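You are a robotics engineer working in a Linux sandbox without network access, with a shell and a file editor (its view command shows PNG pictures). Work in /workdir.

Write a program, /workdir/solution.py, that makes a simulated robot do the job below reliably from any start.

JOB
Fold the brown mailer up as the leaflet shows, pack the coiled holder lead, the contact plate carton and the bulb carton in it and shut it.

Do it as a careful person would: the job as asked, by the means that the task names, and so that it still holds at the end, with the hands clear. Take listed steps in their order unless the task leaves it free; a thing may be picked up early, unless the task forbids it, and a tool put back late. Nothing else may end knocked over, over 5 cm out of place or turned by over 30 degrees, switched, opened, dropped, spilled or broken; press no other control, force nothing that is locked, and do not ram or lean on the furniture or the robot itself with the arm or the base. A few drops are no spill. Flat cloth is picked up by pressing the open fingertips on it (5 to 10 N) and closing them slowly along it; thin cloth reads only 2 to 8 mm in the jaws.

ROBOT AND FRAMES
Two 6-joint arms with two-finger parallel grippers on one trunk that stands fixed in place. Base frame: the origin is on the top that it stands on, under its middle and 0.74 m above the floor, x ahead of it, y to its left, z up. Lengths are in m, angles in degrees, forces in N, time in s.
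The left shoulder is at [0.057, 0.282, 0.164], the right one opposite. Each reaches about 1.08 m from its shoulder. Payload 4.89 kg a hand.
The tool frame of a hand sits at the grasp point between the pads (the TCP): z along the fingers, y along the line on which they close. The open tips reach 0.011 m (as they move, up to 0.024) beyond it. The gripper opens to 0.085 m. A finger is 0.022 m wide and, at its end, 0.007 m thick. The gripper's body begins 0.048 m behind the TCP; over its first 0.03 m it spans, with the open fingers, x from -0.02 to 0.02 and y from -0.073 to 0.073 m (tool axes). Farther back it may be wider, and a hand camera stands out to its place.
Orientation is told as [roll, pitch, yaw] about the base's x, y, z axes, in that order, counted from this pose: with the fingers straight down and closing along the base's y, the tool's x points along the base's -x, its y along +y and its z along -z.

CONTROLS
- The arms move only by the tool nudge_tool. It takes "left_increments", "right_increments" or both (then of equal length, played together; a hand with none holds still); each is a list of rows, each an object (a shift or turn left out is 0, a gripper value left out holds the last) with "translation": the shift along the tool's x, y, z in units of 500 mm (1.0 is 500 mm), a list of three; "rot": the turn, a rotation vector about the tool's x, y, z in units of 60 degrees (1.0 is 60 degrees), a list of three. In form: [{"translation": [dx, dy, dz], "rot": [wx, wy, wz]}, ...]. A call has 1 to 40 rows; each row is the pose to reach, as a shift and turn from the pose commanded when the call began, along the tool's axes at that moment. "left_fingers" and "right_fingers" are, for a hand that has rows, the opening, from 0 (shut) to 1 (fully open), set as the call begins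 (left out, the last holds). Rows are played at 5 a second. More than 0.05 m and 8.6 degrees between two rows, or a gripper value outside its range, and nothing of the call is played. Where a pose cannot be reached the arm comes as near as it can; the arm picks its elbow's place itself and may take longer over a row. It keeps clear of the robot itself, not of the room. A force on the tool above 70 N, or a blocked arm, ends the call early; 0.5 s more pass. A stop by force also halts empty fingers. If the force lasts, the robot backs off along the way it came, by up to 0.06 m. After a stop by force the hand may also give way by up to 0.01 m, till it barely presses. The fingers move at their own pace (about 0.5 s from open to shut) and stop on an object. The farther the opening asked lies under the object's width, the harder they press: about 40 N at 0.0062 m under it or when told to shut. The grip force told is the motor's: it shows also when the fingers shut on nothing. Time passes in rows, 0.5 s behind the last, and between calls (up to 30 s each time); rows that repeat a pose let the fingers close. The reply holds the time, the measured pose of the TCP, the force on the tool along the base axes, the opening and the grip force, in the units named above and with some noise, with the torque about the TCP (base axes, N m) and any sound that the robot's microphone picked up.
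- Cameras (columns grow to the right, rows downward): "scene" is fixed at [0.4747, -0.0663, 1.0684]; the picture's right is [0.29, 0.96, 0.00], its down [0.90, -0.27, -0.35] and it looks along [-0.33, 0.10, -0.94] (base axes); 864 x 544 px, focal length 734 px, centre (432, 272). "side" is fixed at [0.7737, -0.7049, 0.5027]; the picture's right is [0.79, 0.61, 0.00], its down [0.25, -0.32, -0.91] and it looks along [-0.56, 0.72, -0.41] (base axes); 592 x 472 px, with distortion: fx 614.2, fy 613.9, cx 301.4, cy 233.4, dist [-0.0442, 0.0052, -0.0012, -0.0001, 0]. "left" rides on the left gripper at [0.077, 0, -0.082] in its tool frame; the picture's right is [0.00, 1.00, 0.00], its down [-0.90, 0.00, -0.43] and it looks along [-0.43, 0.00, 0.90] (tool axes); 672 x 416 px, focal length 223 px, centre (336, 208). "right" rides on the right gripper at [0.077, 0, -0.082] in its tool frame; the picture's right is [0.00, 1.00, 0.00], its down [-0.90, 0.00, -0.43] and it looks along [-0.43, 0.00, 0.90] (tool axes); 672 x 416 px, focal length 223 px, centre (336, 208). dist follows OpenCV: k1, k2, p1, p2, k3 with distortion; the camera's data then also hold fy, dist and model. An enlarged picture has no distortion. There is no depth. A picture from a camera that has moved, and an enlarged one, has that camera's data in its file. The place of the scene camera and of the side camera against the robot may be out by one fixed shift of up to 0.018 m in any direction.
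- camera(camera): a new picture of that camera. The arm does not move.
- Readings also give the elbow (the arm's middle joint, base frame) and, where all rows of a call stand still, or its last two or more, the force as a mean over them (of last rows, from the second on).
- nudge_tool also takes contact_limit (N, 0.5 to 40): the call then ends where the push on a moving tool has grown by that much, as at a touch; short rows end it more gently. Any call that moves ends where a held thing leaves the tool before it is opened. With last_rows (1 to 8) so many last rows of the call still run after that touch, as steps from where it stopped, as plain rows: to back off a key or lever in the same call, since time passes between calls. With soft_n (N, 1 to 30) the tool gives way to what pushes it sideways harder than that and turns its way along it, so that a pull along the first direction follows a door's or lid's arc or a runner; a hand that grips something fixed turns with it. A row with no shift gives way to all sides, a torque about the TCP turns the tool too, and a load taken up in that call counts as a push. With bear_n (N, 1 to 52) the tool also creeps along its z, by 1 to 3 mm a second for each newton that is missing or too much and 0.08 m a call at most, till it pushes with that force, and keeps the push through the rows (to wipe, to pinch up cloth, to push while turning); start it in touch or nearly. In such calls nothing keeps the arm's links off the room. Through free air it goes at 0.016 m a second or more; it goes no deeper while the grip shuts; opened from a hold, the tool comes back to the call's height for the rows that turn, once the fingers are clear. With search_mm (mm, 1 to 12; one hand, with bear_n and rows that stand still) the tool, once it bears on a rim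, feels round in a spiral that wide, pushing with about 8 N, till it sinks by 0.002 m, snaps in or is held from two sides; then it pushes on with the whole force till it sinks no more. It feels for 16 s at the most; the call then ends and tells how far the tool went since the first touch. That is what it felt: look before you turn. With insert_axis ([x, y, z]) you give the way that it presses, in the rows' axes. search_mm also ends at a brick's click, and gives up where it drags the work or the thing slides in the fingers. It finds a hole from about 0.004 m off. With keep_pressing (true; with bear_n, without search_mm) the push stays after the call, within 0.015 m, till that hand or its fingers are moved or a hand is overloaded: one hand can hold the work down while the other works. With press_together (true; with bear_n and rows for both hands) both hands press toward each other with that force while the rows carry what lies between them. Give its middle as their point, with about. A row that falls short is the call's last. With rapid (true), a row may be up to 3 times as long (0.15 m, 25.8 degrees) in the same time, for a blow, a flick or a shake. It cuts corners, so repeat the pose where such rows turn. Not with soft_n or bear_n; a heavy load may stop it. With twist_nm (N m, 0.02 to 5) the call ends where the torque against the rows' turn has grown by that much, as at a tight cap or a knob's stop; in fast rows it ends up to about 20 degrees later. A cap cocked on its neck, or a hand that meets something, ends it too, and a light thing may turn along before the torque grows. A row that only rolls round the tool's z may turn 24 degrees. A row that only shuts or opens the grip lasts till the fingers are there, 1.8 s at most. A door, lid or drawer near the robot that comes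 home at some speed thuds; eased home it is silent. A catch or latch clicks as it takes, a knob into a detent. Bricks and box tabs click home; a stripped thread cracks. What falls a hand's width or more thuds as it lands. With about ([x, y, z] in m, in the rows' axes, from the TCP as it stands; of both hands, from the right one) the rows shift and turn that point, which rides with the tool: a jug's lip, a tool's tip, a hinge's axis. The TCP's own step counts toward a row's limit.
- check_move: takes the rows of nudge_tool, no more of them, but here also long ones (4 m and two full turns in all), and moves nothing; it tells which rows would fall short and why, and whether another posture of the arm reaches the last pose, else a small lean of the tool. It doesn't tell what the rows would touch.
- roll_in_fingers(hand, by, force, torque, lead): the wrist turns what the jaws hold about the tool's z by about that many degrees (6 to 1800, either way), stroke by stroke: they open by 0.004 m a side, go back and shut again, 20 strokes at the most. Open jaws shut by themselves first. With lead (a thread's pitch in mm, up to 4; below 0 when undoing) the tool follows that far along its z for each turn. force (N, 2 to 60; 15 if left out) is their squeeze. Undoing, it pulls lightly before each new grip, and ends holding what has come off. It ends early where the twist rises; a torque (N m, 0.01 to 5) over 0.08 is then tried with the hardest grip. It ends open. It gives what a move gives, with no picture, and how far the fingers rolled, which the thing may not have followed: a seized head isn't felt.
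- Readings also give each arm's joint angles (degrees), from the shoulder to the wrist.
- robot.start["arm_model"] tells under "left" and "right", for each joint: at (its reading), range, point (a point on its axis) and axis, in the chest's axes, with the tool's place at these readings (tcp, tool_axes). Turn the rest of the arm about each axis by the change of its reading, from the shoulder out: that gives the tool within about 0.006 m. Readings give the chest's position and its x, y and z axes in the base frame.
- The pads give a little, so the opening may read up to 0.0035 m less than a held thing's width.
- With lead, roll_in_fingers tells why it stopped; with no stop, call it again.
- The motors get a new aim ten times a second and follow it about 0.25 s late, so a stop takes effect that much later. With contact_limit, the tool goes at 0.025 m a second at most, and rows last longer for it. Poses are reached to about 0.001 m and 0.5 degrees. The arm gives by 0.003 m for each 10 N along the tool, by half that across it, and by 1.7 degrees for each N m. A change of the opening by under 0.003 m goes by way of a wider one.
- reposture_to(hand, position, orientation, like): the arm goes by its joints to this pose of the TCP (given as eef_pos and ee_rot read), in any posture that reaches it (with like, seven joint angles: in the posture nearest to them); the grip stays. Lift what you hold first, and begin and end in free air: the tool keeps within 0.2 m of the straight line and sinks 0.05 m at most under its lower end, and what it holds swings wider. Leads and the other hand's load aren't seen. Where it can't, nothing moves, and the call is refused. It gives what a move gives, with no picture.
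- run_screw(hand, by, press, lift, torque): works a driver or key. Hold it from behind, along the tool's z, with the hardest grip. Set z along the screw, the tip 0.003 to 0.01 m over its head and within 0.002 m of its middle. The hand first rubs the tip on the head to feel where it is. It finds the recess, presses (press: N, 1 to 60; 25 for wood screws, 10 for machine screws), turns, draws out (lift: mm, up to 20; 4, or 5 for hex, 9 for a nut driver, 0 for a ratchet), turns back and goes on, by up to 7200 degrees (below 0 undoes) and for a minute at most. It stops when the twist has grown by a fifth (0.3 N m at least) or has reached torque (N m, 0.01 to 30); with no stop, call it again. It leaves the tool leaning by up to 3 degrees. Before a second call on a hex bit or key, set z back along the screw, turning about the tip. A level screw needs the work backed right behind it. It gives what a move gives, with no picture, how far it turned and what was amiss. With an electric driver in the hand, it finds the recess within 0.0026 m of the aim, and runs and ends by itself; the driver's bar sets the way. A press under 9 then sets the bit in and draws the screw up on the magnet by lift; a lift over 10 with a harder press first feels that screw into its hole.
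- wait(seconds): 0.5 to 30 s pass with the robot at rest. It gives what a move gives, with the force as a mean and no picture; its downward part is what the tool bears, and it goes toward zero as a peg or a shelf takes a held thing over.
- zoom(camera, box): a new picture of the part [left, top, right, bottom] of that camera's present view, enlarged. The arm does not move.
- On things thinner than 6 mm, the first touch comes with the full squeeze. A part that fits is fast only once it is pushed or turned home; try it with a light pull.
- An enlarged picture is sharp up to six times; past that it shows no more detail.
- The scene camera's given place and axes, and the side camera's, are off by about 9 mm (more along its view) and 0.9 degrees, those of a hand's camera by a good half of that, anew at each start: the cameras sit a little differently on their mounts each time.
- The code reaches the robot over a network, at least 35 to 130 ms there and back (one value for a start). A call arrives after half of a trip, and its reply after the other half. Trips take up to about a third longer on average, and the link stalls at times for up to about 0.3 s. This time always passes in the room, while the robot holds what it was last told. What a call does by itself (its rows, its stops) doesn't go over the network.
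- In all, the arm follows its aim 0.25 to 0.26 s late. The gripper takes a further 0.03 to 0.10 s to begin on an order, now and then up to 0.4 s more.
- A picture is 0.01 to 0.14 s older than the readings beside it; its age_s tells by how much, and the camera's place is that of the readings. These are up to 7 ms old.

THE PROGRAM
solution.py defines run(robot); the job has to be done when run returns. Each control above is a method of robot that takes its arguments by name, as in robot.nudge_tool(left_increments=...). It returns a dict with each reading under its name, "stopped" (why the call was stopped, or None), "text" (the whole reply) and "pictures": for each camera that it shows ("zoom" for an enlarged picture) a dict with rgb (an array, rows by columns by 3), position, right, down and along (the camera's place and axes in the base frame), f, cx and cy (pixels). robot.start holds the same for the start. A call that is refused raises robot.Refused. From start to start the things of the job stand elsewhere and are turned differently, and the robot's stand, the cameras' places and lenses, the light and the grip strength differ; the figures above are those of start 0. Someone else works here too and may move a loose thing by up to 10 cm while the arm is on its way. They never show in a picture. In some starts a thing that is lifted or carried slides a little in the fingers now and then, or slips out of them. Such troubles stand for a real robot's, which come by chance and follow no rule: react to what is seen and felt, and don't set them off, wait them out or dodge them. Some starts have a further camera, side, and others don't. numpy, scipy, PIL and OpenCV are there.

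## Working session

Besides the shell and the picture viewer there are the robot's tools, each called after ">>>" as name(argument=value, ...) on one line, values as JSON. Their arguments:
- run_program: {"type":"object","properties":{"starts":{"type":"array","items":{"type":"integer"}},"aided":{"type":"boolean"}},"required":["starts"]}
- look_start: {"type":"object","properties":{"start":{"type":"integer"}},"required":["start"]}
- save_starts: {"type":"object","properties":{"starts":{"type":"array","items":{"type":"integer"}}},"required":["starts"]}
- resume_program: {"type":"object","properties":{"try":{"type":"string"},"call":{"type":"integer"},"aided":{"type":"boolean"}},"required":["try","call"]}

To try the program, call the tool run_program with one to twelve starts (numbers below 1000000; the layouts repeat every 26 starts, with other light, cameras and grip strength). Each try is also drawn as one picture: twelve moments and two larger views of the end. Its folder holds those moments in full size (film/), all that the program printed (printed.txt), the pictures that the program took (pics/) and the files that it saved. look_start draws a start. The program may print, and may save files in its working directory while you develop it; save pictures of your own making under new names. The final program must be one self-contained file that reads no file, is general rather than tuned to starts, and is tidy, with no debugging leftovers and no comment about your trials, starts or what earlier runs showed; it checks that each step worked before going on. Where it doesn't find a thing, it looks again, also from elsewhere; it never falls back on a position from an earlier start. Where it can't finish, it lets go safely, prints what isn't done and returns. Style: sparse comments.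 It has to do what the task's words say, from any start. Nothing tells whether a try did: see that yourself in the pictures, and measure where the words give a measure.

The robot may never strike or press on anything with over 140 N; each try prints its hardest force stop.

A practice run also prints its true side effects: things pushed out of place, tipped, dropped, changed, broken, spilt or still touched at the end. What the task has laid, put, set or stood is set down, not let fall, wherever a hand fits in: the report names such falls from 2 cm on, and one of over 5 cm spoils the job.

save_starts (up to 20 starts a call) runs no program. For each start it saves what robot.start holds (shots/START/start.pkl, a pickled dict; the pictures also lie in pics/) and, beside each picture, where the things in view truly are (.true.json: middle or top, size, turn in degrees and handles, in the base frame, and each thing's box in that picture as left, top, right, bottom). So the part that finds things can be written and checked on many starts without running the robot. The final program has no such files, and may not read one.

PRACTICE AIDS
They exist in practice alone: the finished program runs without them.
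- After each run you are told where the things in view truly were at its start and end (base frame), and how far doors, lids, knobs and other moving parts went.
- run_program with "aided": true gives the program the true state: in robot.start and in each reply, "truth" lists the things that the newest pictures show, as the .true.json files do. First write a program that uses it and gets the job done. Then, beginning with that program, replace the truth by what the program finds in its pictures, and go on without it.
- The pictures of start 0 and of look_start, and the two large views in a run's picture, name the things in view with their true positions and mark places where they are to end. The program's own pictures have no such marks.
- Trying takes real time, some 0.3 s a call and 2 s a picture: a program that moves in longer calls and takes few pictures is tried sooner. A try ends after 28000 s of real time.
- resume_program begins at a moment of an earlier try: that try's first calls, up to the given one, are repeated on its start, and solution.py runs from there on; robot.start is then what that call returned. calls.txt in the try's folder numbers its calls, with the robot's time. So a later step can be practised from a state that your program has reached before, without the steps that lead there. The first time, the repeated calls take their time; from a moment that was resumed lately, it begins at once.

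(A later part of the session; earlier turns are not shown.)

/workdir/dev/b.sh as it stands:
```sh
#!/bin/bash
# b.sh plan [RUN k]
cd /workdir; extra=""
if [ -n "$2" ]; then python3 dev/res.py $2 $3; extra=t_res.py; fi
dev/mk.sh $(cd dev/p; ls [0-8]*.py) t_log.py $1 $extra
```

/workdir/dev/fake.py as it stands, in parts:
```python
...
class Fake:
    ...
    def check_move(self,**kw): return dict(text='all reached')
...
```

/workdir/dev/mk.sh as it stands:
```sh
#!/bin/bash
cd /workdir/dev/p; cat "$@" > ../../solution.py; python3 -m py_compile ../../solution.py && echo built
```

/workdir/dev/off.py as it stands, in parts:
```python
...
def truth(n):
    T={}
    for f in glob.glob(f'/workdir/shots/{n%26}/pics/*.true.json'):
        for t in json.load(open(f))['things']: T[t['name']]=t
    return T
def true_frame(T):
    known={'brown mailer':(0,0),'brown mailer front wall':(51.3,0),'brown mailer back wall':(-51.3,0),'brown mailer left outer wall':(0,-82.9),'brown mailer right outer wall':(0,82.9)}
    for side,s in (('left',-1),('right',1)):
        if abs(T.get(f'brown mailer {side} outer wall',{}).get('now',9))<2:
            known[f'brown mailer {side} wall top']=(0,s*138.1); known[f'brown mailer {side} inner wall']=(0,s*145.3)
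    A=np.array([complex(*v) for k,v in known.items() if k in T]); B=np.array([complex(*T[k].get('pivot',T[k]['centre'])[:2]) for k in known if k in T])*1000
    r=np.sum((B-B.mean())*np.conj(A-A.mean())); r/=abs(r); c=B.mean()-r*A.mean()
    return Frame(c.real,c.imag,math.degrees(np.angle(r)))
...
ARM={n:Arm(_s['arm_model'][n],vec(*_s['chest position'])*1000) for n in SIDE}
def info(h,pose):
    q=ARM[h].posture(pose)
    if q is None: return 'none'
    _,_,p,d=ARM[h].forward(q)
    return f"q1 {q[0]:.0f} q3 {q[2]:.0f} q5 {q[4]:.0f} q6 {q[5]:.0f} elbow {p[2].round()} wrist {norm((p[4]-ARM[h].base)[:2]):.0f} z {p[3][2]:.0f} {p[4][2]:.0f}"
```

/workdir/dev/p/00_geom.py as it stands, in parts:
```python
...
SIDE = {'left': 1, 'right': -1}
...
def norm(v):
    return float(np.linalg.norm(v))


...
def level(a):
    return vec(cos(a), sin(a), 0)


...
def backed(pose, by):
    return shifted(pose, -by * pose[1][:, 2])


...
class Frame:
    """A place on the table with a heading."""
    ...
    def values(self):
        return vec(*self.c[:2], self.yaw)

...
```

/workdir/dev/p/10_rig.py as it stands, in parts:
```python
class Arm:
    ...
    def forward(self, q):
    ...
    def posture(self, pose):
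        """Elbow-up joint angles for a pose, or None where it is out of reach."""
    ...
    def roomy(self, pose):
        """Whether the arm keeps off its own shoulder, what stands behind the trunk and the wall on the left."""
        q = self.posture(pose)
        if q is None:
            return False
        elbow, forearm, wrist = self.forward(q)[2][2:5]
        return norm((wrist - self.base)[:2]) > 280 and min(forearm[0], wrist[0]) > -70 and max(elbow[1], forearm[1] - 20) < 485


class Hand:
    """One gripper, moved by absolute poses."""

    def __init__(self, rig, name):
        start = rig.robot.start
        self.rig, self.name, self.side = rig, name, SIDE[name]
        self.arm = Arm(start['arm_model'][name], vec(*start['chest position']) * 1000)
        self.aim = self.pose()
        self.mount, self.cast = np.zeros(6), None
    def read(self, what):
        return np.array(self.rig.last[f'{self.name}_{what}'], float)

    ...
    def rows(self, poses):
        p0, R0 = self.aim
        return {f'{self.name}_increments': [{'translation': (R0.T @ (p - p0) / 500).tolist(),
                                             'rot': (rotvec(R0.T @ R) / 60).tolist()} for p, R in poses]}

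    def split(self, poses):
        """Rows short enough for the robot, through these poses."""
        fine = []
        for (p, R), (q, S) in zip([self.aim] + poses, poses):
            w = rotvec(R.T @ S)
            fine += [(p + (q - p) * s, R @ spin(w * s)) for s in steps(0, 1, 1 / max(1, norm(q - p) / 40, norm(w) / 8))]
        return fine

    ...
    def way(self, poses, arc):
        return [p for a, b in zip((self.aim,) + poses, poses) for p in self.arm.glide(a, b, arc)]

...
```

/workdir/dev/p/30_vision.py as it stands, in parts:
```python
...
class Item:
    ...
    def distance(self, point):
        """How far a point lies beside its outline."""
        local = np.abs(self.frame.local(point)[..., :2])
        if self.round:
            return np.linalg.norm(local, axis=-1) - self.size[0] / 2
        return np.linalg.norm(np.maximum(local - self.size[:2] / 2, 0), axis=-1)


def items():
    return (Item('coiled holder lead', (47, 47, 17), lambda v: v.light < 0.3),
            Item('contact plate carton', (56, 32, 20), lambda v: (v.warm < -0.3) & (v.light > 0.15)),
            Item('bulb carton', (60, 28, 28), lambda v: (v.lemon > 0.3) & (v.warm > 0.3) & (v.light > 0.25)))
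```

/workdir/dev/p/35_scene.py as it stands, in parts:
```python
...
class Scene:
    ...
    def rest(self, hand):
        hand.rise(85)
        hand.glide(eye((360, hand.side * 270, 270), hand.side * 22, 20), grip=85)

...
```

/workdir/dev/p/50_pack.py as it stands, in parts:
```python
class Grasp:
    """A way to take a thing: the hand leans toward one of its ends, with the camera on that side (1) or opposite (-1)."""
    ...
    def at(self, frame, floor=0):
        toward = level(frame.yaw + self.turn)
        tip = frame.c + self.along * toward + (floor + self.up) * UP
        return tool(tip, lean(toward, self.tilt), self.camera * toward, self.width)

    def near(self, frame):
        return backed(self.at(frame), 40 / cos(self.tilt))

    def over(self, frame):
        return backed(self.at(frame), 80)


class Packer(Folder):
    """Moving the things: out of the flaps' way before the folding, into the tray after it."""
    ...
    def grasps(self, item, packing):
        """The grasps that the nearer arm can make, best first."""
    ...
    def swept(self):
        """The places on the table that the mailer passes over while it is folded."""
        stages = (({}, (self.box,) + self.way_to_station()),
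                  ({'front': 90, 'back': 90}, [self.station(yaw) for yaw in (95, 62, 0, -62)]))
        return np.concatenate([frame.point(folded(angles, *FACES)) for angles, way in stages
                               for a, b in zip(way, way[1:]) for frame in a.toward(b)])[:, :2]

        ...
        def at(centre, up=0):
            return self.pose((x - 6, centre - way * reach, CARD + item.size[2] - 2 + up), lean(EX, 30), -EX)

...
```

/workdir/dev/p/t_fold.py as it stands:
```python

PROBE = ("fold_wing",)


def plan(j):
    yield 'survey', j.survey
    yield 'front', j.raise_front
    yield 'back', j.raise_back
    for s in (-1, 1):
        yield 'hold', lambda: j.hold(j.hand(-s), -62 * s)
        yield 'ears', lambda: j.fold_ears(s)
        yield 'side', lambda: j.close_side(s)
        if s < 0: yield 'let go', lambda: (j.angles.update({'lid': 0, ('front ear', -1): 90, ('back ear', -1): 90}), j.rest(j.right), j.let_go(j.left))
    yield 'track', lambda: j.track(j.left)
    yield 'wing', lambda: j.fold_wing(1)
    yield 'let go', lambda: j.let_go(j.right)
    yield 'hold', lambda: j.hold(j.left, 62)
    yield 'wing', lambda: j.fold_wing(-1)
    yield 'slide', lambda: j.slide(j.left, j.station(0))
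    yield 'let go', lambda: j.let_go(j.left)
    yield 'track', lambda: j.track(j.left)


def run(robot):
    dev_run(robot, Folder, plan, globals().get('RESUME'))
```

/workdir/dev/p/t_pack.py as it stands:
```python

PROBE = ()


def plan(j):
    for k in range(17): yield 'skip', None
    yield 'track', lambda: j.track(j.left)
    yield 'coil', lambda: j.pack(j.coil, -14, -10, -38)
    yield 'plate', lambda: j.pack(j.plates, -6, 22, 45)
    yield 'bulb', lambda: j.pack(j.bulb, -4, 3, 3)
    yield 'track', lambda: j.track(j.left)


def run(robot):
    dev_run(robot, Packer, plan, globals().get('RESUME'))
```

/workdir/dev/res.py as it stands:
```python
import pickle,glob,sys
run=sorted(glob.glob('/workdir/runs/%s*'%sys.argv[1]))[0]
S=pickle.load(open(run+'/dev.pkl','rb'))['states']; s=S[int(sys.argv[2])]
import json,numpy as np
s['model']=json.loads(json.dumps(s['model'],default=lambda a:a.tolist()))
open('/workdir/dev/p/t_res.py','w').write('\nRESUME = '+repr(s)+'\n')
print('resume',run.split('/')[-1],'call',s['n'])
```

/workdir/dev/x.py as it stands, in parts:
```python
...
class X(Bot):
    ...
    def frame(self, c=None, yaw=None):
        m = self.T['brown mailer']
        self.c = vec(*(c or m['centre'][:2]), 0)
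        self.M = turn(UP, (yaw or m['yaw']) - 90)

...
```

```bash
cd /workdir; cat dev/s3.py
```

```text
def steady(b, h, s):
    z, x = lean(0, s * 18), s * EY
    L = reach(60)
    over(b, h, b.tip((5, s * 88, 64), z, x, L), grip=.06, high=.14)
    b.sync(h)
    b.press(h, (5, s * 88, 57), z, x, 60, 18)


def tuck(b, A, top=100, Y=10):
    x = EY
    T = vec(-72, Y, 156)
    def at(t, back=0, w=0):
        d = vec(cd(98 - t), 0, sd(98 - t))
        return b.tip(T + (16 + back) * d, -d, x)
    def first(up): return b.tip(T + vec(-4, 0, 16 + up), lean(5, 0), x)
    b.go(A, *b.glide(A, first(55)), first(0), grip=.045)
    b.grip(A, 0, 4); b.say('pinch'); b.state()
    b.go(A, *[at(t) for t in range(20, top + 1, 10)], at(top)); b.say('rolled'); b.state()
    b.go(A, *[at(t) for t in (85, 70, 60)]); b.grip(A, .03)
    b.go(A, at(60, 50)); b.state('rest')


def shut(b, A, Y=10, top=114, w=33, rho=25):
    def d(a): return vec(cd(a), 0, sd(a))
    def at(beta, tilt, w, a, Hx=-51, dz=0):
        P = vec(Hx, Y, 56.5) + (100.6 - a) * d(beta) + 1.5 * d(beta + 90)
        return b.tip(P + w / 2 * d(-tilt) + dz * UP, lean(tilt, 0), EY, reach(w))
    def clamp(beta, t):
        Q = rho * d(-t) + 1.5 * d(90 - t) - 1.5 * d(90)
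        a = math.sqrt(w * w - Q[2] ** 2) - Q[0]
        return beta, math.degrees(math.asin(-Q[2] / w)) - beta, w, a, np.interp(t, [80, 110], [-51, -56])
    b.go(A, at(112, 8, 80, 12, dz=65), at(112, 8, 80, 10), grip=.08)
    b.go(A, *[at(t, np.interp(t, [34, 80], [-10, 8]), 80, 12) for t in range(104, 33, -10)]); b.say('b34'); b.state()
    for v in (65, 50, w):
        b.go(A, *[at(34, -10, v, 12)] * 2, grip=v / 1000)
    b.say('narrow', [A]); b.state()
    for ts in ((50, 60, 70), (80, 90), (100, 107, top)):
        b.go(A, *[at(*clamp(34, t)) for t in ts]); b.say(f't{ts[-1]}', [A]); b.state()
    b.go(A, *[at(*clamp(t, top)) for t in (30, 26, 22, 19)]); b.say('in'); b.state()
    a = clamp(19, top)[3]
    b.go(A, at(18, 25, 42, a, -54), at(17, 10, 42, a, -54), at(16, -6, 42, a, -54), grip=.042); b.state()
    b.go(A, *[at(t, -6, 42, a, -54) for t in (12, 8, 4, 1, 0, -1, -1)]); b.say('down'); b.state()
    b.call('wait', seconds=20)
    b.go(A, at(10, -6, 42, a, -54), at(10, -6, 42, a, -54, 60)); b.state('rest')
```

```bash
cd /workdir; python3 - <<'E'
import re
p='dev/p/10_rig.py'; s=open(p).read()
old=s[s.index("        elbow, forearm, wrist = self.forward(q)[2][2:5]"):s.index("class Hand:")]
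new='''        elbow, forearm = self.forward(q)[2][2:4]
        wrist = backed(pose, 242)[0]
        return norm((wrist - self.base)[:2]) > 262 and min(forearm[0], wrist[0]) > -70 and max(elbow[1], forearm[1] - 20) < 485


'''
open(p,'w').write(s.replace(old,new))
E
cat > /tmp/g.py <<'E'
exec(open('/workdir/dev/off.py').read())
T=truth(18)
for n,it in zip(('coiled holder lead','contact plate carton','bulb carton'),items()):
    t=T[n]; it.frame=Frame(t['centre'][0]*1000,t['centre'][1]*1000,t['yaw'])
    h='left' if it.frame.c[1]>0 else 'right'
    print(n,it.frame.values(),norm(it.frame.c-ARM[h].base),t['size'])
    for turn in (range(0,360,40) if it.round else (0,180)):
        g=Grasp(it,turn,30,-1,False)
        p=g.at(it.frame); q=ARM[h].posture(p)
        print(turn,ARM[h].roomy(p),ARM[h].roomy(g.over(it.frame)),round(norm((backed(p,242)[0]-ARM[h].base)[:2])),info(h,p), ARM[h].forward(q)[2][3].round() if q is not None else '')
E
python3 /tmp/g.py
```

```text
coiled holder lead [  54. -284.  -71.] 136.03683324747013 [0.048, 0.047, 0.018]
0 False False 39 none 
40 False False 125 none 
80 False False 197 q1 9 q3 162 q5 90 q6 0 elbow [-217. -459.  484.] wrist 146 z 286 286 [ 116. -403.  286.]
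120 False True 246 q1 38 q3 156 q5 95 q6 -9 elbow [ -73. -517.  556.] wrist 179 z 285 285 [ 149. -341.  285.]
160 True True 264 q1 60 q3 155 q5 104 q6 -25 elbow [  -8. -526.  570.] wrist 193 z 281 281 [ 123. -296.  281.]
200 False True 251 q1 78 q3 158 q5 113 q6 -47 elbow [  25. -554.  566.] wrist 179 z 270 270 [  78. -302.  270.]
240 False False 208 none 
280 False False 139 none 
320 False False 55 none 
contact plate carton [  28.  292. -122.] 132.06066787654834 [0.056, 0.032, 0.02]
0 False False 258 q1 82 q3 156 q5 109 q6 -36 elbow [ 34. 553. 567.] wrist 186 z 278 278 [ 72. 291. 278.]
180 False False 41 none 
bulb carton [ 224.  384. -107.] 167.82854346028273 [0.06, 0.028, 0.028]
0 False False 204 none 
180 False False 220 q1 -61 q3 159 q5 84 q6 10 elbow [-42. 222. 526.] wrist 160 z 287 287 [109. 493. 287.]
```

```bash
cd /workdir; cat dev/fake.py; cat > /tmp/g.py <<'E'
exec(open('/workdir/dev/off.py').read())
class H:
    def __init__(s,n): s.name=n; s.side=SIDE[n]; s.arm=ARM[n]
    def can(s,*poses): return all(s.arm.roomy(p) for p in poses)
for n in range(26):
    T=truth(n); j=Packer.__new__(Packer); j.left,j.right=j.hands=[H('left'),H('right')]
    j.rig=types.SimpleNamespace(edge=320); j.box=true_frame(T); j.angles={}
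    j.coil,j.plates,j.bulb=j.items=items()
    for it in j.items:
        t=T.get(it.name)
        it.frame=Frame(t['centre'][0]*1000,t['centre'][1]*1000,0 if it.round else t['yaw']) if t else Frame(2000,0,0)
    sw=j.swept(); pts=np.column_stack([sw,np.zeros(len(sw))])
    out=[]
    for it in j.items:
        if it.frame.c[0]>1000: out.append('?'); continue
        a=next(j.grasps(it,True),None); b=next(j.grasps(it,False),None)
        f=lambda g: f'{g.turn}/{g.tilt}/{g.camera}' if g else '--'
        out.append(f"{it.name[:4]} {it.frame.values().round().astype(int)} {'S' if it.distance(pts).min()<22 else ' '} {f(a)} {f(b)}".ljust(48))
    print(n,*out)
E
python3 /tmp/g.py
```

```text
"""kinematic dry run: checks reach, joint limits, wrist distance, left elbow"""
exec(open('/workdir/dev/off.py').read())
import traceback,warnings; warnings.simplefilter('ignore')
class Fake:
    Refused=type('Refused',(Exception,),{})
    def __init__(self,n):
        self.start=pickle.load(open(f'/workdir/shots/{n}/start.pkl','rb')); self.state=dict(self.start); self.state['text']=''; self.state['stopped']=None
        self.q={h:np.array(self.start[h+'_joint angles'])[Arm.USED] for h in SIDE}
        self.P={h:ARM[h].forward(self.q[h])[:2] for h in SIDE}; self.notes={}
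        for h in SIDE: self.put(h); self.state[h+'_force']=[0,0,0]
        self.start=dict(self.state)
    def put(self,h):
        p,R=self.P[h]; self.state[h+'_eef_pos']=p/1000; self.state[h+'_ee_rot']=Rotation.from_matrix(R@np.diag([-1.,1,-1])).as_euler('xyz',degrees=True)
        self.state[h+'_joint angles']=np.insert(self.q[h],2,0)
    def note(self,key,val,worse=max):
        fr=[f.name for f in traceback.extract_stack() if f.name not in('move','glide','grip','call','nudge_tool','note','<lambda>','<module>','settle','rise')][-2:]
        k=(key,'/'.join(fr)); self.notes[k]=round(worse(self.notes.get(k,val),val))
    def nudge_tool(self,**kw):
        for h in SIDE:
            if h+'_fingers' in kw: self.state[h+'_opening']=max(.003,kw[h+'_fingers']*.085)
            p0,R0=self.P[h]
            for row in kw.get(h+'_increments',[]):
                P=self.P[h]=p0+R0@vec(*row['translation'])*500,R0@spin(vec(*row['rot'])*60)
                A=ARM[h]; q=A.solve(P,self.q[h])
                if q is None: self.note(h+' unreachable',1); continue
                if np.abs(q-self.q[h]).max()>25: self.note(h+' jump',np.abs(q-self.q[h]).max())
                self.q[h]=q; pts=A.forward(q)[2]
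                for i in np.flatnonzero((q<A.low+3)|(q>A.high-3)): self.note(h+f' limit j{i+1}',abs(q[i]))
                w=norm((P[0]-242*P[1][:,2]-A.base)[:2])
                if w<285: self.note(h+' wrist',w,min)
                if abs(q[4])<12: self.note(h+' j5',abs(q[4]),min)
                if q[2]<25: self.note(h+' j3',q[2],min)
                if h=='left' and pts[2][1]>480: self.note('elbow',pts[2][1])
                if h=='left' and pts[3][1]>480: self.note('wrist1',pts[3][1])
                if os.environ.get('V') and h=='left' and pts[2:,1].max()>490: print(P[0].round(),P[1][:,2],P[1][:,0],pts[2].round(),pts[3].round(),q.round())
            self.put(h)
        self.state['text']='heard: click'
        return dict(self.state)
    def wait(self,**kw): return dict(self.state)
    def check_move(self,**kw): return dict(text='all reached')
def stub(cls,n,edge):
    class J(cls):
        def track(self,hand): return True
        def survey(self):
            T=truth(n); m=T['brown mailer']; self.box=Frame(m['centre'][0]*1000,m['centre'][1]*1000,m['yaw']-90); self.rig.edge=edge
            for i in self.items: i.frame=Frame(*vec(*T[i.name]['centre'][:2])*1000,T[i.name]['yaw']) if i.name in T else None
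            for h in self.hands:
                self.rest(h)
                for y, toward, tilt in ((40, 0, 15), (30, 60, 8), (0, -75, 0)): h.glide(eye((230 + 5 * tilt, h.side * y, 290), h.side * toward, tilt))
                self.rest(h)
        def prise_front(self,hand,y): hand.move(self.pose((113,y,0),DOWN,EY),self.pose((88,y,45),DOWN,EY))
    return J
Hand.press=lambda self,pose,force: self.move(pose)
if __name__=='__main__':
    exec(open('/workdir/dev/p/t_fold.py').read())
    for n,edge in ((3,285),(5,365),(16,300),(7,285),(10,320)):
        F=Fake(n); j=stub(Folder,n,edge)(F)
        try:
            for name,step in plan(j): step()
        except Trouble as t: print('TROUBLE',name,t)
        print(n,edge,F.notes)
0 coil [ 187 -320    0]   20/30/-1 20/30/-1        cont [ 70 237  53]   -- 270/40/-1                bulb [ 168  298 -129]   -- 90/30/-1             
1 coil [ 194 -362    0]   20/30/-1 20/30/-1        cont [ 72 267  50]   -- 270/40/-1                bulb [176 249 115] S -- 180/30/-1               
2 coil [ 192 -298    0]   20/30/-1 20/30/-1        cont [249 278 173]   180/30/-1 180/30/-1         bulb [107 242 -30]   -- 0/30/-1                 
3 coil [  21 -194    0] S 120/30/-1 60/30/-1       cont [  19  272 -164]   -- 90/40/-1              bulb [ 187  359 -138]   -- 90/30/-1             
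4 coil [  30 -291    0]   -- 60/40/-1              cont [ 97 138  83] S -- 180/30/-1                bulb [23 99 46] S -- 270/30/-1                  
5 coil [ 259 -324    0]   20/30/-1 20/30/-1        cont [   9  147 -115] S 0/30/-1 0/30/-1          bulb [ 169  234 -176] S 180/30/-1 180/30/-1     
6 coil [  74 -258    0]   120/30/-1 60/30/-1       cont [212 272  13]   0/30/-1 0/30/-1             bulb [  -3  142 -106]   0/30/-1 0/30/-1         
7 coil [ 204 -221    0] S 20/30/-1 40/30/-1        cont [258 231 -82] S -- 0/30/-1                  bulb [103 306 -99]   -- 0/50/-1                 
8 coil [ 235 -310    0]   20/30/-1 20/30/-1        cont [ 72 213  41]   -- 270/30/-1                bulb [227 257  71] S -- 270/30/-1               
9 coil [  14 -274    0]   100/30/-1 80/30/-1       cont [220 241 -70] S -- 0/30/-1                  bulb [ 122  244 -101]   -- 90/30/-1             
10 coil [ 170 -282    0]   40/30/-1 40/30/-1        cont [250 259  82]   -- 270/30/-1                bulb [256 163 -53]   -- 0/30/-1                 
11 coil [ 233 -263    0]   20/30/-1 20/30/-1        cont [264 269 152]   180/30/-1 180/30/-1         bulb [279 168 156]   180/30/-1 180/30/-1        
12 coil [ 273 -226    0] S 20/30/-1 20/30/-1        cont [157 271 -76]   -- 0/30/-1                  bulb [ 73 250   2]   -- 270/40/-1               
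13 coil [ 136 -281    0]   20/30/-1 40/30/-1        cont [ 32 294   9]   -- 270/40/-1                bulb [ 254  176 -143]   180/30/-1 90/30/-1      
14 coil [  94 -273    0]   -- 40/30/-1              cont [ 98 234 -46]   -- 0/30/-1                  bulb [261 217 -17] S 0/30/-1 0/30/-1            
15 coil [  52 -224    0]   120/30/-1 60/30/-1       cont [ 56 295 -37]   -- 0/50/-1                  bulb [212 228 180]   180/30/-1 180/30/-1        
16 coil [ 290 -326    0]   20/30/-1 20/30/-1        cont [ 94 285 -87]   -- 0/40/-1                  bulb [112 203 -55]   -- 0/30/-1                 
17 coil [  71 -294    0]   -- 60/40/-1              cont [ -6 239 -70]   -- 0/40/-1                  bulb [228 289  49]   -- 270/30/-1               
18 coil [  54 -284    0]   100/30/-1 80/30/-1       cont [  28  292 -122]   -- 90/50/-1              bulb [ 224  384 -107]   -- 90/30/-1             
19 coil [ 280 -420    0]   0/30/-1 0/30/-1          cont [186 320 -48]   0/30/-1 0/30/-1             bulb [148 235 -94]   -- 0/30/-1                 
20 coil [ 234 -251    0] S 20/30/-1 20/30/-1        cont [ 33 265 -37]   -- 0/40/-1                  bulb [227 288 102]   -- 180/30/-1               
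21 coil [ 213 -301    0]   20/30/-1 20/30/-1        cont [169 250 167]   180/30/-1 180/30/-1         bulb [ 69 242  91]   -- 180/40/-1               
22 coil [ 125 -301    0]   -- 60/30/-1              cont [ 227  169 -138]   180/30/-1 90/30/-1       bulb [234 300  88]   -- 270/30/-1               
23 coil [ 208 -242    0]   20/30/-1 20/30/-1        cont [ 257  250 -169]   180/30/-1 180/30/-1      bulb [291 165  73]   0/30/-1 270/30/-1          
24 coil [ 217 -301    0]   20/30/-1 20/30/-1        cont [139 259 116]   -- 180/30/-1                bulb [217 304  92]   -- 180/30/-1               
25 coil [ 135 -259    0] S 20/30/-1 40/30/-1        cont [ 197  331 -115]   -- 90/30/-1              bulb [110 294 -45]   -- 0/40/-1                 <string>:16: RuntimeWarning: invalid value encountered in scalar divide
```

```bash
cd /workdir; dev/b.sh t_pack.py 055 17
```

```text
resume 055_start18 call 251
built
```

>>> resume_program(try="055_start18", call=251, aided=true)

```text
start 18: the program ran to its end; ended at 502 s after 51 calls; force stops 0; side effects: none; picture: runs/057_start18/film.png
truly, at the start (base frame, m): brown mailer middle [0.15, 0.033, 0.002], turned 121.0 degrees; coiled holder lead middle [0.054, -0.284, 0.009], turned -71.0 degrees; brown mailer inside top [0.147, 0.031, 0.003], turned 121.0 degrees; contact plate carton middle [0.028, 0.292, 0.01], turned -122.0 degrees; bulb carton middle [0.224, 0.384, 0.014], turned -107.0 degrees; brown mailer left front ear middle [0.269, -0.016, 0.002], turned to -0.0 degrees (shut 90.0, open 0.0); brown mailer front wall middle [0.218, 0.073, 0.002], turned to 0.0 degrees (shut 90.0, open 0.0); brown mailer left outer wall middle [0.206, -0.063, 0.002], turned to -0.0 degrees (shut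 90.0, open 0.0); brown mailer left wall top middle [0.222, -0.089, 0.002], turned to -0.0 degrees (shut 90.0, open 0.0); brown mailer left inner wall middle [0.237, -0.115, 0.002], turned to -0.0 degrees (shut 90.0, open 0.0); brown mailer right front ear middle [0.165, 0.16, 0.002], turned to -0.0 degrees (shut 90.0, open 0.0); brown mailer left back ear middle [0.135, -0.095, 0.002], turned to 0.0 degrees (shut 90.0, open 0.0); brown mailer right outer wall middle [0.094, 0.128, 0.002], turned to -0.0 degrees (shut 90.0, open 0.0)
truly, at the end (base frame, m): brown mailer middle [0.222, -0.022, 0.002], turned 91.0 degrees; coiled holder lead middle [0.208, -0.036, 0.012], turned -144.0 degrees; brown mailer inside top [0.218, -0.022, 0.003], turned 91.0 degrees; contact plate carton middle [0.028, 0.292, 0.01], turned -122.0 degrees; bulb carton middle [0.224, 0.384, 0.014], turned -107.0 degrees; brown mailer left wall top middle [0.224, -0.103, 0.057], turned to 85.3 degrees (shut 90.0, open 0.0); brown mailer left outer wall middle [0.224, -0.106, 0.029], turned to 89.5 degrees (shut 90.0, open 0.0); brown mailer left inner wall middle [0.224, -0.099, 0.03], turned to 93.9 degrees (shut 90.0, open 0.0); brown mailer left lid wing middle [0.18, -0.094, 0.109], turned to 93.5 degrees (shut 90.0, open 0.0); brown mailer left back ear middle [0.192, -0.103, 0.03], turned to 89.4 degrees (shut 90.0, open 0.0); brown mailer right wall top middle [0.22, 0.058, 0.056], turned to 91.5 degrees (shut 90.0, open 0.0); brown mailer right outer wall middle [0.22, 0.061, 0.029], turned to 89.5 degrees (shut 90.0, open 0.0); brown mailer right inner wall middle [0.22, 0.054, 0.03], turned to 87.7 degrees (shut 90.0, open 0.0); brown mailer right lid wing middle [0.176, 0.047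, 0.109], turned to 93.6 degrees (shut 90.0, open 0.0); brown mailer front wall middle [0.274, -0.021, 0.029], turned to 90.2 degrees (shut 90.0, open 0.0); brown mailer right back ear middle [0.188, 0.057, 0.03], turned to 89.4 degrees (shut 90.0, open 0.0)
truly, parts that move: brown mailer left front ear turns from 90 (shut) to 0 (open) degrees: -0 at the start, -0 to 89.4 on the way, 89.4 at the end; brown mailer front wall turns from 90 (shut) to 0 (open) degrees: 0 at the start, 0 to 90.2 on the way, 90.2 at the end; brown mailer left outer wall turns from 90 (shut) to 0 (open) degrees: -0 at the start, -0 to 89.5 on the way, 89.5 at the end; brown mailer left wall top turns from 90 (shut) to 0 (open) degrees: -0 at the start, -0 to 85.3 on the way, 85.3 at the end; brown mailer left inner wall turns from 90 (shut) to 0 (open) degrees: -0 at the start, -0 to 93.9 on the way, 93.9 at the end; brown mailer right front ear turns from 90 (shut) to 0 (open) degrees: -0 at the start, -0 to -0 on the way, -0 at the end; brown mailer left back ear turns from 90 (shut) to 0 (open) degrees: 0 at the start, 0 to 89.4 on the way, 89.4 at the end; brown mailer right outer wall turns from 90 (shut) to 0 (open) degrees: -0 at the start, -0 to 89.5 on the way, 89.5 at the end
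== 17 track at call 251
   [253] fit r2 [220.5   0.6   1.3] d [1.  0.6 1.3] agree 0.99 [0.2 0.2 0.1] front=88 back=85 fe-=90 be-=89 outer-=90 top-=87 inner-=93 lid=-2 fe+=89 be+=89 outer+=89 top+=90 inner+=90 wing+=97 wing-=97
        true [0.222, 0.002, 0.002] 1.0 lt=85 rt=92 lo=90 ro=90 li=94 ri=88 lw=94 rw=94 lbe=89 rbe=89 F=90
== 18 coil at call 253
   [257] spot coile r1 [  51.4 -283.2    0. ]   true (array([  54., -284.,    9.]), -71.0)
   [266] spot coile r1 [ 182.1 -289.6    0. ]   true (array([ 183., -290.,    9.]), -126.0)
   [269] spot coile r1 [ 182.7 -290.1    0. ]   true (array([ 183., -290.,    9.]), -126.0)
   [276] fit r2 [220.7   1.1   1.4] d [0.2 0.5 0.1] agree 0.97 [0.2 0.2 0.2] front=88 back=85 fe-=89 be-=88 outer-=89 top-=88 inner-=93 lid=-3 fe+=89 be+=89 outer+=91 top+=90 inner+=90 wing+=97 wing-=98
        true [0.222, 0.002, 0.002] 1.0 lt=85 lo=90 li=94 lbe=89 lw=94 F=90 B=84 rt=92 ro=90
   [282] spot coile r1 [207.   -9.1   0. ] local [-13.9  -9.9] true (array([208.,  -8.,  12.]), -145.0)
   [289] spot coile r1 [207.3 -36.9   0. ] local [-14.3 -37.7] true (array([208., -36.,  12.]), -144.0)
== 19 plate at call 290
e "solution.py", line 1202, in dev_run
    step()
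    ~~~~^^
  File "solution.py", line 1218, in <lambda>
    yield 'plate', lambda: j.pack(j.plates, -6, 22, 45)
                           ~~~~~~^^^^^^^^^^^^^^^^^^^^^^
  File "solution.py", line 1088, in pack
    self.put_in(item, x, y)
    ~~~~~~~~~~~^^^^^^^^^^^^
  File "solution.py", line 1049, in put_in
    return self.park(item, self.box.point(folded(self.angles, *FACES))[:, :2])
           ~~~~~~~~~^^^^^^^^^^^^^^^^^^^^^^^^^^^^^^^^^^^^^^^^^^^^^^^^^^^^^^^^^^
  File "solution.py", line 1022, in park
    raise Trouble(f'no way is found to move the {item.name} aside')
<run_path>.Trouble: no way is found to move the contact plate carton aside
```

```bash
cd /workdir; sed 's/<lambda>\///; s/dev_run\///; s/  */ /g' runs/057*/moves.txt | cut -c1-260
```

```text
254 free_places/rest r [ 122.2 -269.1 148.8] F[-0.4 -0.3 -0.5] o85.1 g0
check every row is in reach
check every row is in reach
check right hand would fall short: row 8 (row 8: the arm would meet the robot's body; short by 0.034 m and 0.0 degrees; no clear posture reaches the last pose from here; it does with the tool turned by [-9.0, -7.0, 10.0] degrees about t
check every row is in reach
check every row is in reach
256 park/take r [-176.6 -242.8 82. ] F[ 0.6 -0.8 0. ] o71.4 g0
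258 park/take r [-178.9 -258.2 52.2] F[ 0.4 -0. -0.5] o71.4 g0
259 park/take r [-176.1 -280.3 13.1] F[-0. -0.7 -0.3] o71.4 g0
260 park/take r [-174.7 -282.5 9. ] F[-0.1 -0. 0.7] o47.9 g19
261 park/take r [-179.1 -260.8 48.2] F[-0.4 0.3 0.4] o47.9 g19
262 put_in/park r [ -43.7 -292.6 45.6] F[-1.1 0.1 0.2] o47.9 g18
263 park/set_down r [ -45.5 -290.5 9. ] F[0.5 0.6 1.2] o47.9 g19
264 park/set_down r [ -45. -290.1 10. ] F[ 0.1 -0.3 0. ] o54.1 g0
265 park/set_down r [ -15. -262.5 82.6] F[ 0.3 -0.1 -1.2] o54.1 g0
267 park/rest r [ 122.8 -268.9 150.3] F[-0.4 0.2 1. ] o84.9 g0
check every row is in reach
check every row is in reach
268 put_in/take r [ -9. -276. 81.1] F[-0.1 -0.3 -0.3] o70.7 g0
270 put_in/take r [ -22.6 -281.8 52.8] F[ 0.7 0.4 -0.2] o70.7 g0
271 put_in/take r [ -45.7 -289.7 12. ] F[-0.2 -0.6 -0.3] o70.7 g0
272 put_in/take r [ -46.6 -291.3 8.1] F[ 0.3 -0.2 0.6] o48.2 g20
273 put_in/take r [ -23.9 -282.8 49.2] F[-0.8 0.9 -0.9] o48.2 g19
274 pack/put_in r [ 8.8 -200.9 48. ] F[-0. -0.5 -0.1] o48.2 g18
277 pack/put_in r [-18.8 -9.8 80.5] F[ 0.5 -1.7 -0.5] o48.2 g19
278 put_in/set_down r [-15.6 -9.1 11. ] F[ 0.2 -0.5 0.4] o48.2 g19
279 put_in/set_down r [-15.1 -9.1 11.8] F[ 0.3 -0.2 -0.1] o53.8 g0
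280 put_in/set_down r [27.4 -9.6 85. ] F[-0.8 -0.5 0.2] o53.8 g0
281 put_in/look_in r [ 40.3 0.3 111. ] F[-0.2 0.6 1.2] o60.0 g0
283 pack/push r [-20. 24.8 67.8] F[-0.2 0.6 0.5] o0.0 g28
284 pack/push r [-19.1 24.1 19.6] F[ 0.1 -0.4 -0.2] o0.0 g28
285 pack/push r [-20.1 -6.1 19.3] F[-0.4 2.3 6.2] o0.0 g28
286 pack/push r [-20.2 -5.3 19.2] F[1.9 0.1 3.6] o0.0 g28
287 pack/push r [15.1 -5.3 77.1] F[0.2 1.4 0.5] o0.0 g27
288 push/look_in r [ 40.3 0.9 110.9] F[0.2 0.2 0.4] o60.3 g0
290 pack/rest r [ 121.3 -270.8 151.1] F[-0.6 0.4 -0.4] o85.1 g0
291 free_places/rest l [134.3 261.3 150.1] F[-0.4 0.1 0.1] o85.2 g0
check left hand would fall short: row 7 (row 7: the arm would meet the robot's body; short by 0.03 m and 15.0 degrees; another posture of the arm reaches the last pose)
```

View /workdir/runs/057_start18/film.png

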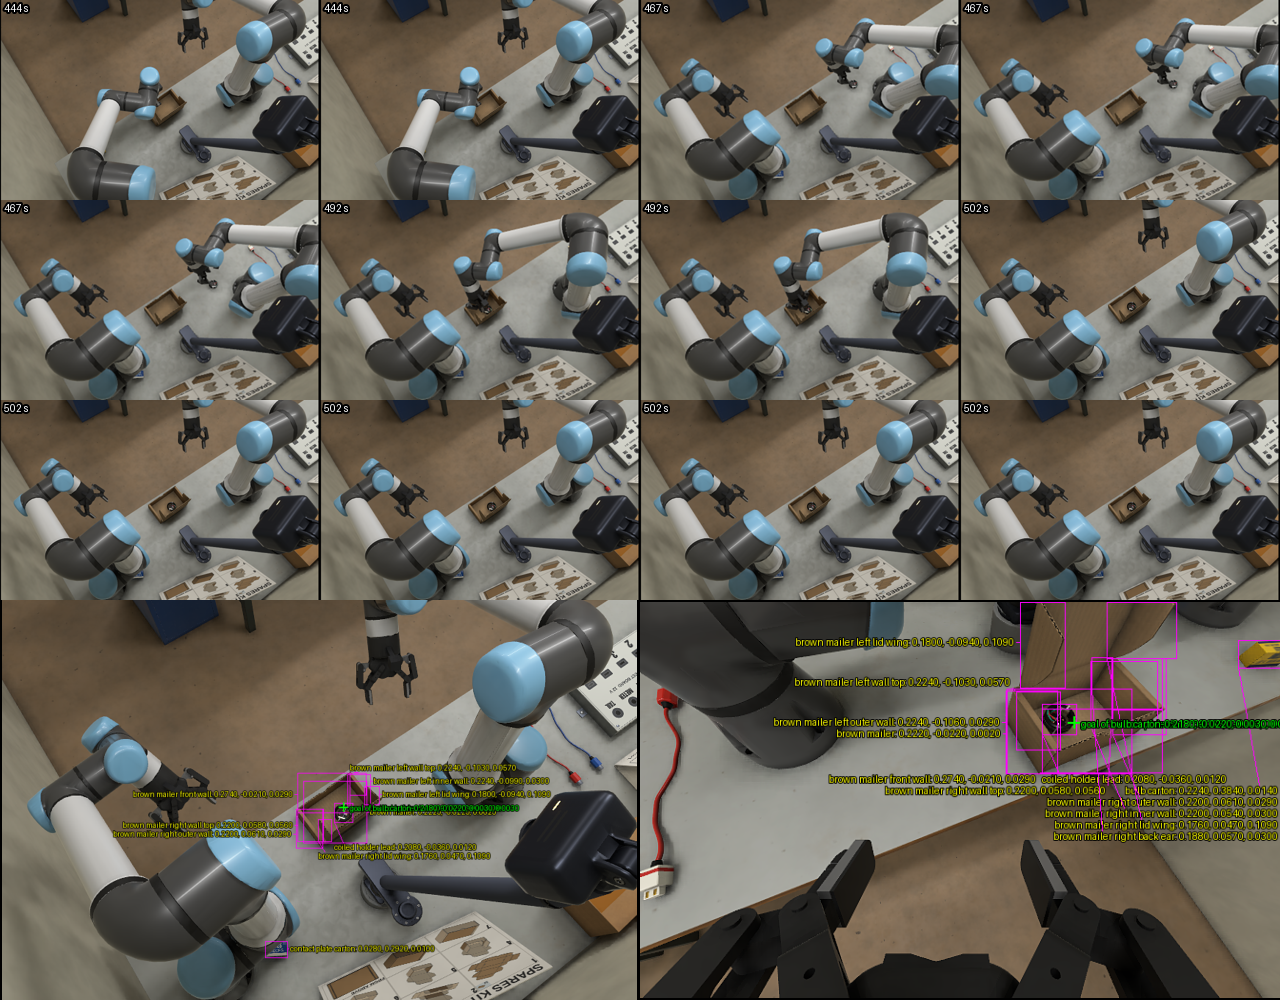

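```bash
cd /workdir
cat > dev/p/t_probe.py <<'E'

def run(robot):
    j = Packer(robot)
    out = []
    for h in j.hands: j.rest(h)
    h = j.left
    it = j.plates
    for D in (115, 135, 160, 200):
        for rel in (-90, -60, -30, 0, 30, 60, 90):
            for tilt in (20, 30, 40, 50, 60):
                for cam in (-1,):
                    it.frame = Frame(*(h.arm.base + D * level(-50))[:2], -50 + rel)
                    g = Grasp(it, 0, tilt, cam, False)
                    for name, p in (('at', g.at(it.frame)), ('near', g.near(it.frame)), ('over', g.over(it.frame))):
                        q = h.arm.posture(p)
                        w = norm((backed(p, 242)[0] - h.arm.base)[:2])
                        if q is None or w < 215 or w > 350: continue
                        t = robot.check_move(**h.rows(h.way((p,), True)))['text'].split('truth')[0]
                        out.append((D, rel, tilt, cam, name, q.tolist(), w, t[:400]))
    pickle.dump(out, open('probe.pkl', 'wb'))
    print(len(out))
E
dev/b.sh t_probe.py
```

```text
built
```

>>> run_program(starts=[18], aided=true)

```text
start 18: the program ran to its end; ended at 19 s after 256 calls; force stops 0; side effects: none; picture: runs/058_start18/film.png
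truly, at the start (base frame, m): brown mailer middle [0.15, 0.033, 0.002], turned 121.0 degrees; coiled holder lead middle [0.054, -0.284, 0.009], turned -71.0 degrees; brown mailer inside top [0.147, 0.031, 0.003], turned 121.0 degrees; contact plate carton middle [0.028, 0.292, 0.01], turned -122.0 degrees; bulb carton middle [0.224, 0.384, 0.014], turned -107.0 degrees; brown mailer left front ear middle [0.269, -0.016, 0.002], turned to -0.0 degrees (shut 90.0, open 0.0); brown mailer front wall middle [0.218, 0.073, 0.002], turned to 0.0 degrees (shut 90.0, open 0.0); brown mailer left outer wall middle [0.206, -0.063, 0.002], turned to -0.0 degrees (shut 90.0, open 0.0); brown mailer left wall top middle [0.222, -0.089, 0.002], turned to -0.0 degrees (shut 90.0, open 0.0); brown mailer left inner wall middle [0.237, -0.115, 0.002], turned to -0.0 degrees (shut 90.0, open 0.0); brown mailer right front ear middle [0.165, 0.16, 0.002], turned to -0.0 degrees (shut 90.0, open 0.0); brown mailer left back ear middle [0.135, -0.095, 0.002], turned to 0.0 degrees (shut 90.0, open 0.0); brown mailer right outer wall middle [0.094, 0.128, 0.002], turned to -0.0 degrees (shut 90.0, open 0.0)
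truly, at the end (base frame, m): brown mailer middle [0.15, 0.033, 0.002], turned 121.0 degrees; coiled holder lead middle [0.054, -0.284, 0.009], turned -71.0 degrees; brown mailer inside top [0.147, 0.031, 0.003], turned 121.0 degrees; contact plate carton middle [0.028, 0.292, 0.01], turned -122.0 degrees; bulb carton middle [0.224, 0.384, 0.014], turned -107.0 degrees; brown mailer left inner wall middle [0.237, -0.115, 0.002], turned to -0.0 degrees (shut 90.0, open 0.0); brown mailer right front ear middle [0.165, 0.16, 0.002], turned to -0.0 degrees (shut 90.0, open 0.0); brown mailer left wall top middle [0.222, -0.089, 0.002], turned to -0.0 degrees (shut 90.0, open 0.0); brown mailer front wall middle [0.218, 0.073, 0.002], turned to 0.0 degrees (shut 90.0, open 0.0); brown mailer left outer wall middle [0.206, -0.063, 0.002], turned to -0.0 degrees (shut 90.0, open 0.0); brown mailer left front ear middle [0.269, -0.016, 0.002], turned to -0.0 degrees (shut 90.0, open 0.0); brown mailer left back ear middle [0.135, -0.095, 0.002], turned to 0.0 degrees (shut 90.0, open 0.0); brown mailer right outer wall middle [0.094, 0.128, 0.002], turned to -0.0 degrees (shut 90.0, open 0.0); brown mailer right wall top middle [0.078, 0.155, 0.002], turned to -0.0 degrees (shut 90.0, open 0.0); brown mailer right inner wall middle [0.063, 0.181, 0.002], turned to -0.0 degrees (shut 90.0, open 0.0); brown mailer left lid wing middle [0.061, -0.126, 0.002], turned to 0.0 degrees (shut 90.0, open 0.0)
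truly, parts that move: brown mailer left front ear turns from 90 (shut) to 0 (open) degrees: -0 at the start, -0 to -0 on the way, -0 at the end; brown mailer front wall turns from 90 (shut) to 0 (open) degrees: 0 at the start, 0 to 0 on the way, 0 at the end; brown mailer left outer wall turns from 90 (shut) to 0 (open) degrees: -0 at the start, -0 to -0 on the way, -0 at the end; brown mailer left wall top turns from 90 (shut) to 0 (open) degrees: -0 at the start, -0 to -0 on the way, -0 at the end; brown mailer left inner wall turns from 90 (shut) to 0 (open) degrees: -0 at the start, -0 to -0 on the way, -0 at the end; brown mailer right front ear turns from 90 (shut) to 0 (open) degrees: -0 at the start, -0 to -0 on the way, -0 at the end; brown mailer left back ear turns from 90 (shut) to 0 (open) degrees: 0 at the start, 0 to 0 on the way, 0 at the end; brown mailer right outer wall turns from 90 (shut) to 0 (open) degrees: -0 at the start, -0 to -0 on the way, -0 at the end
254
```

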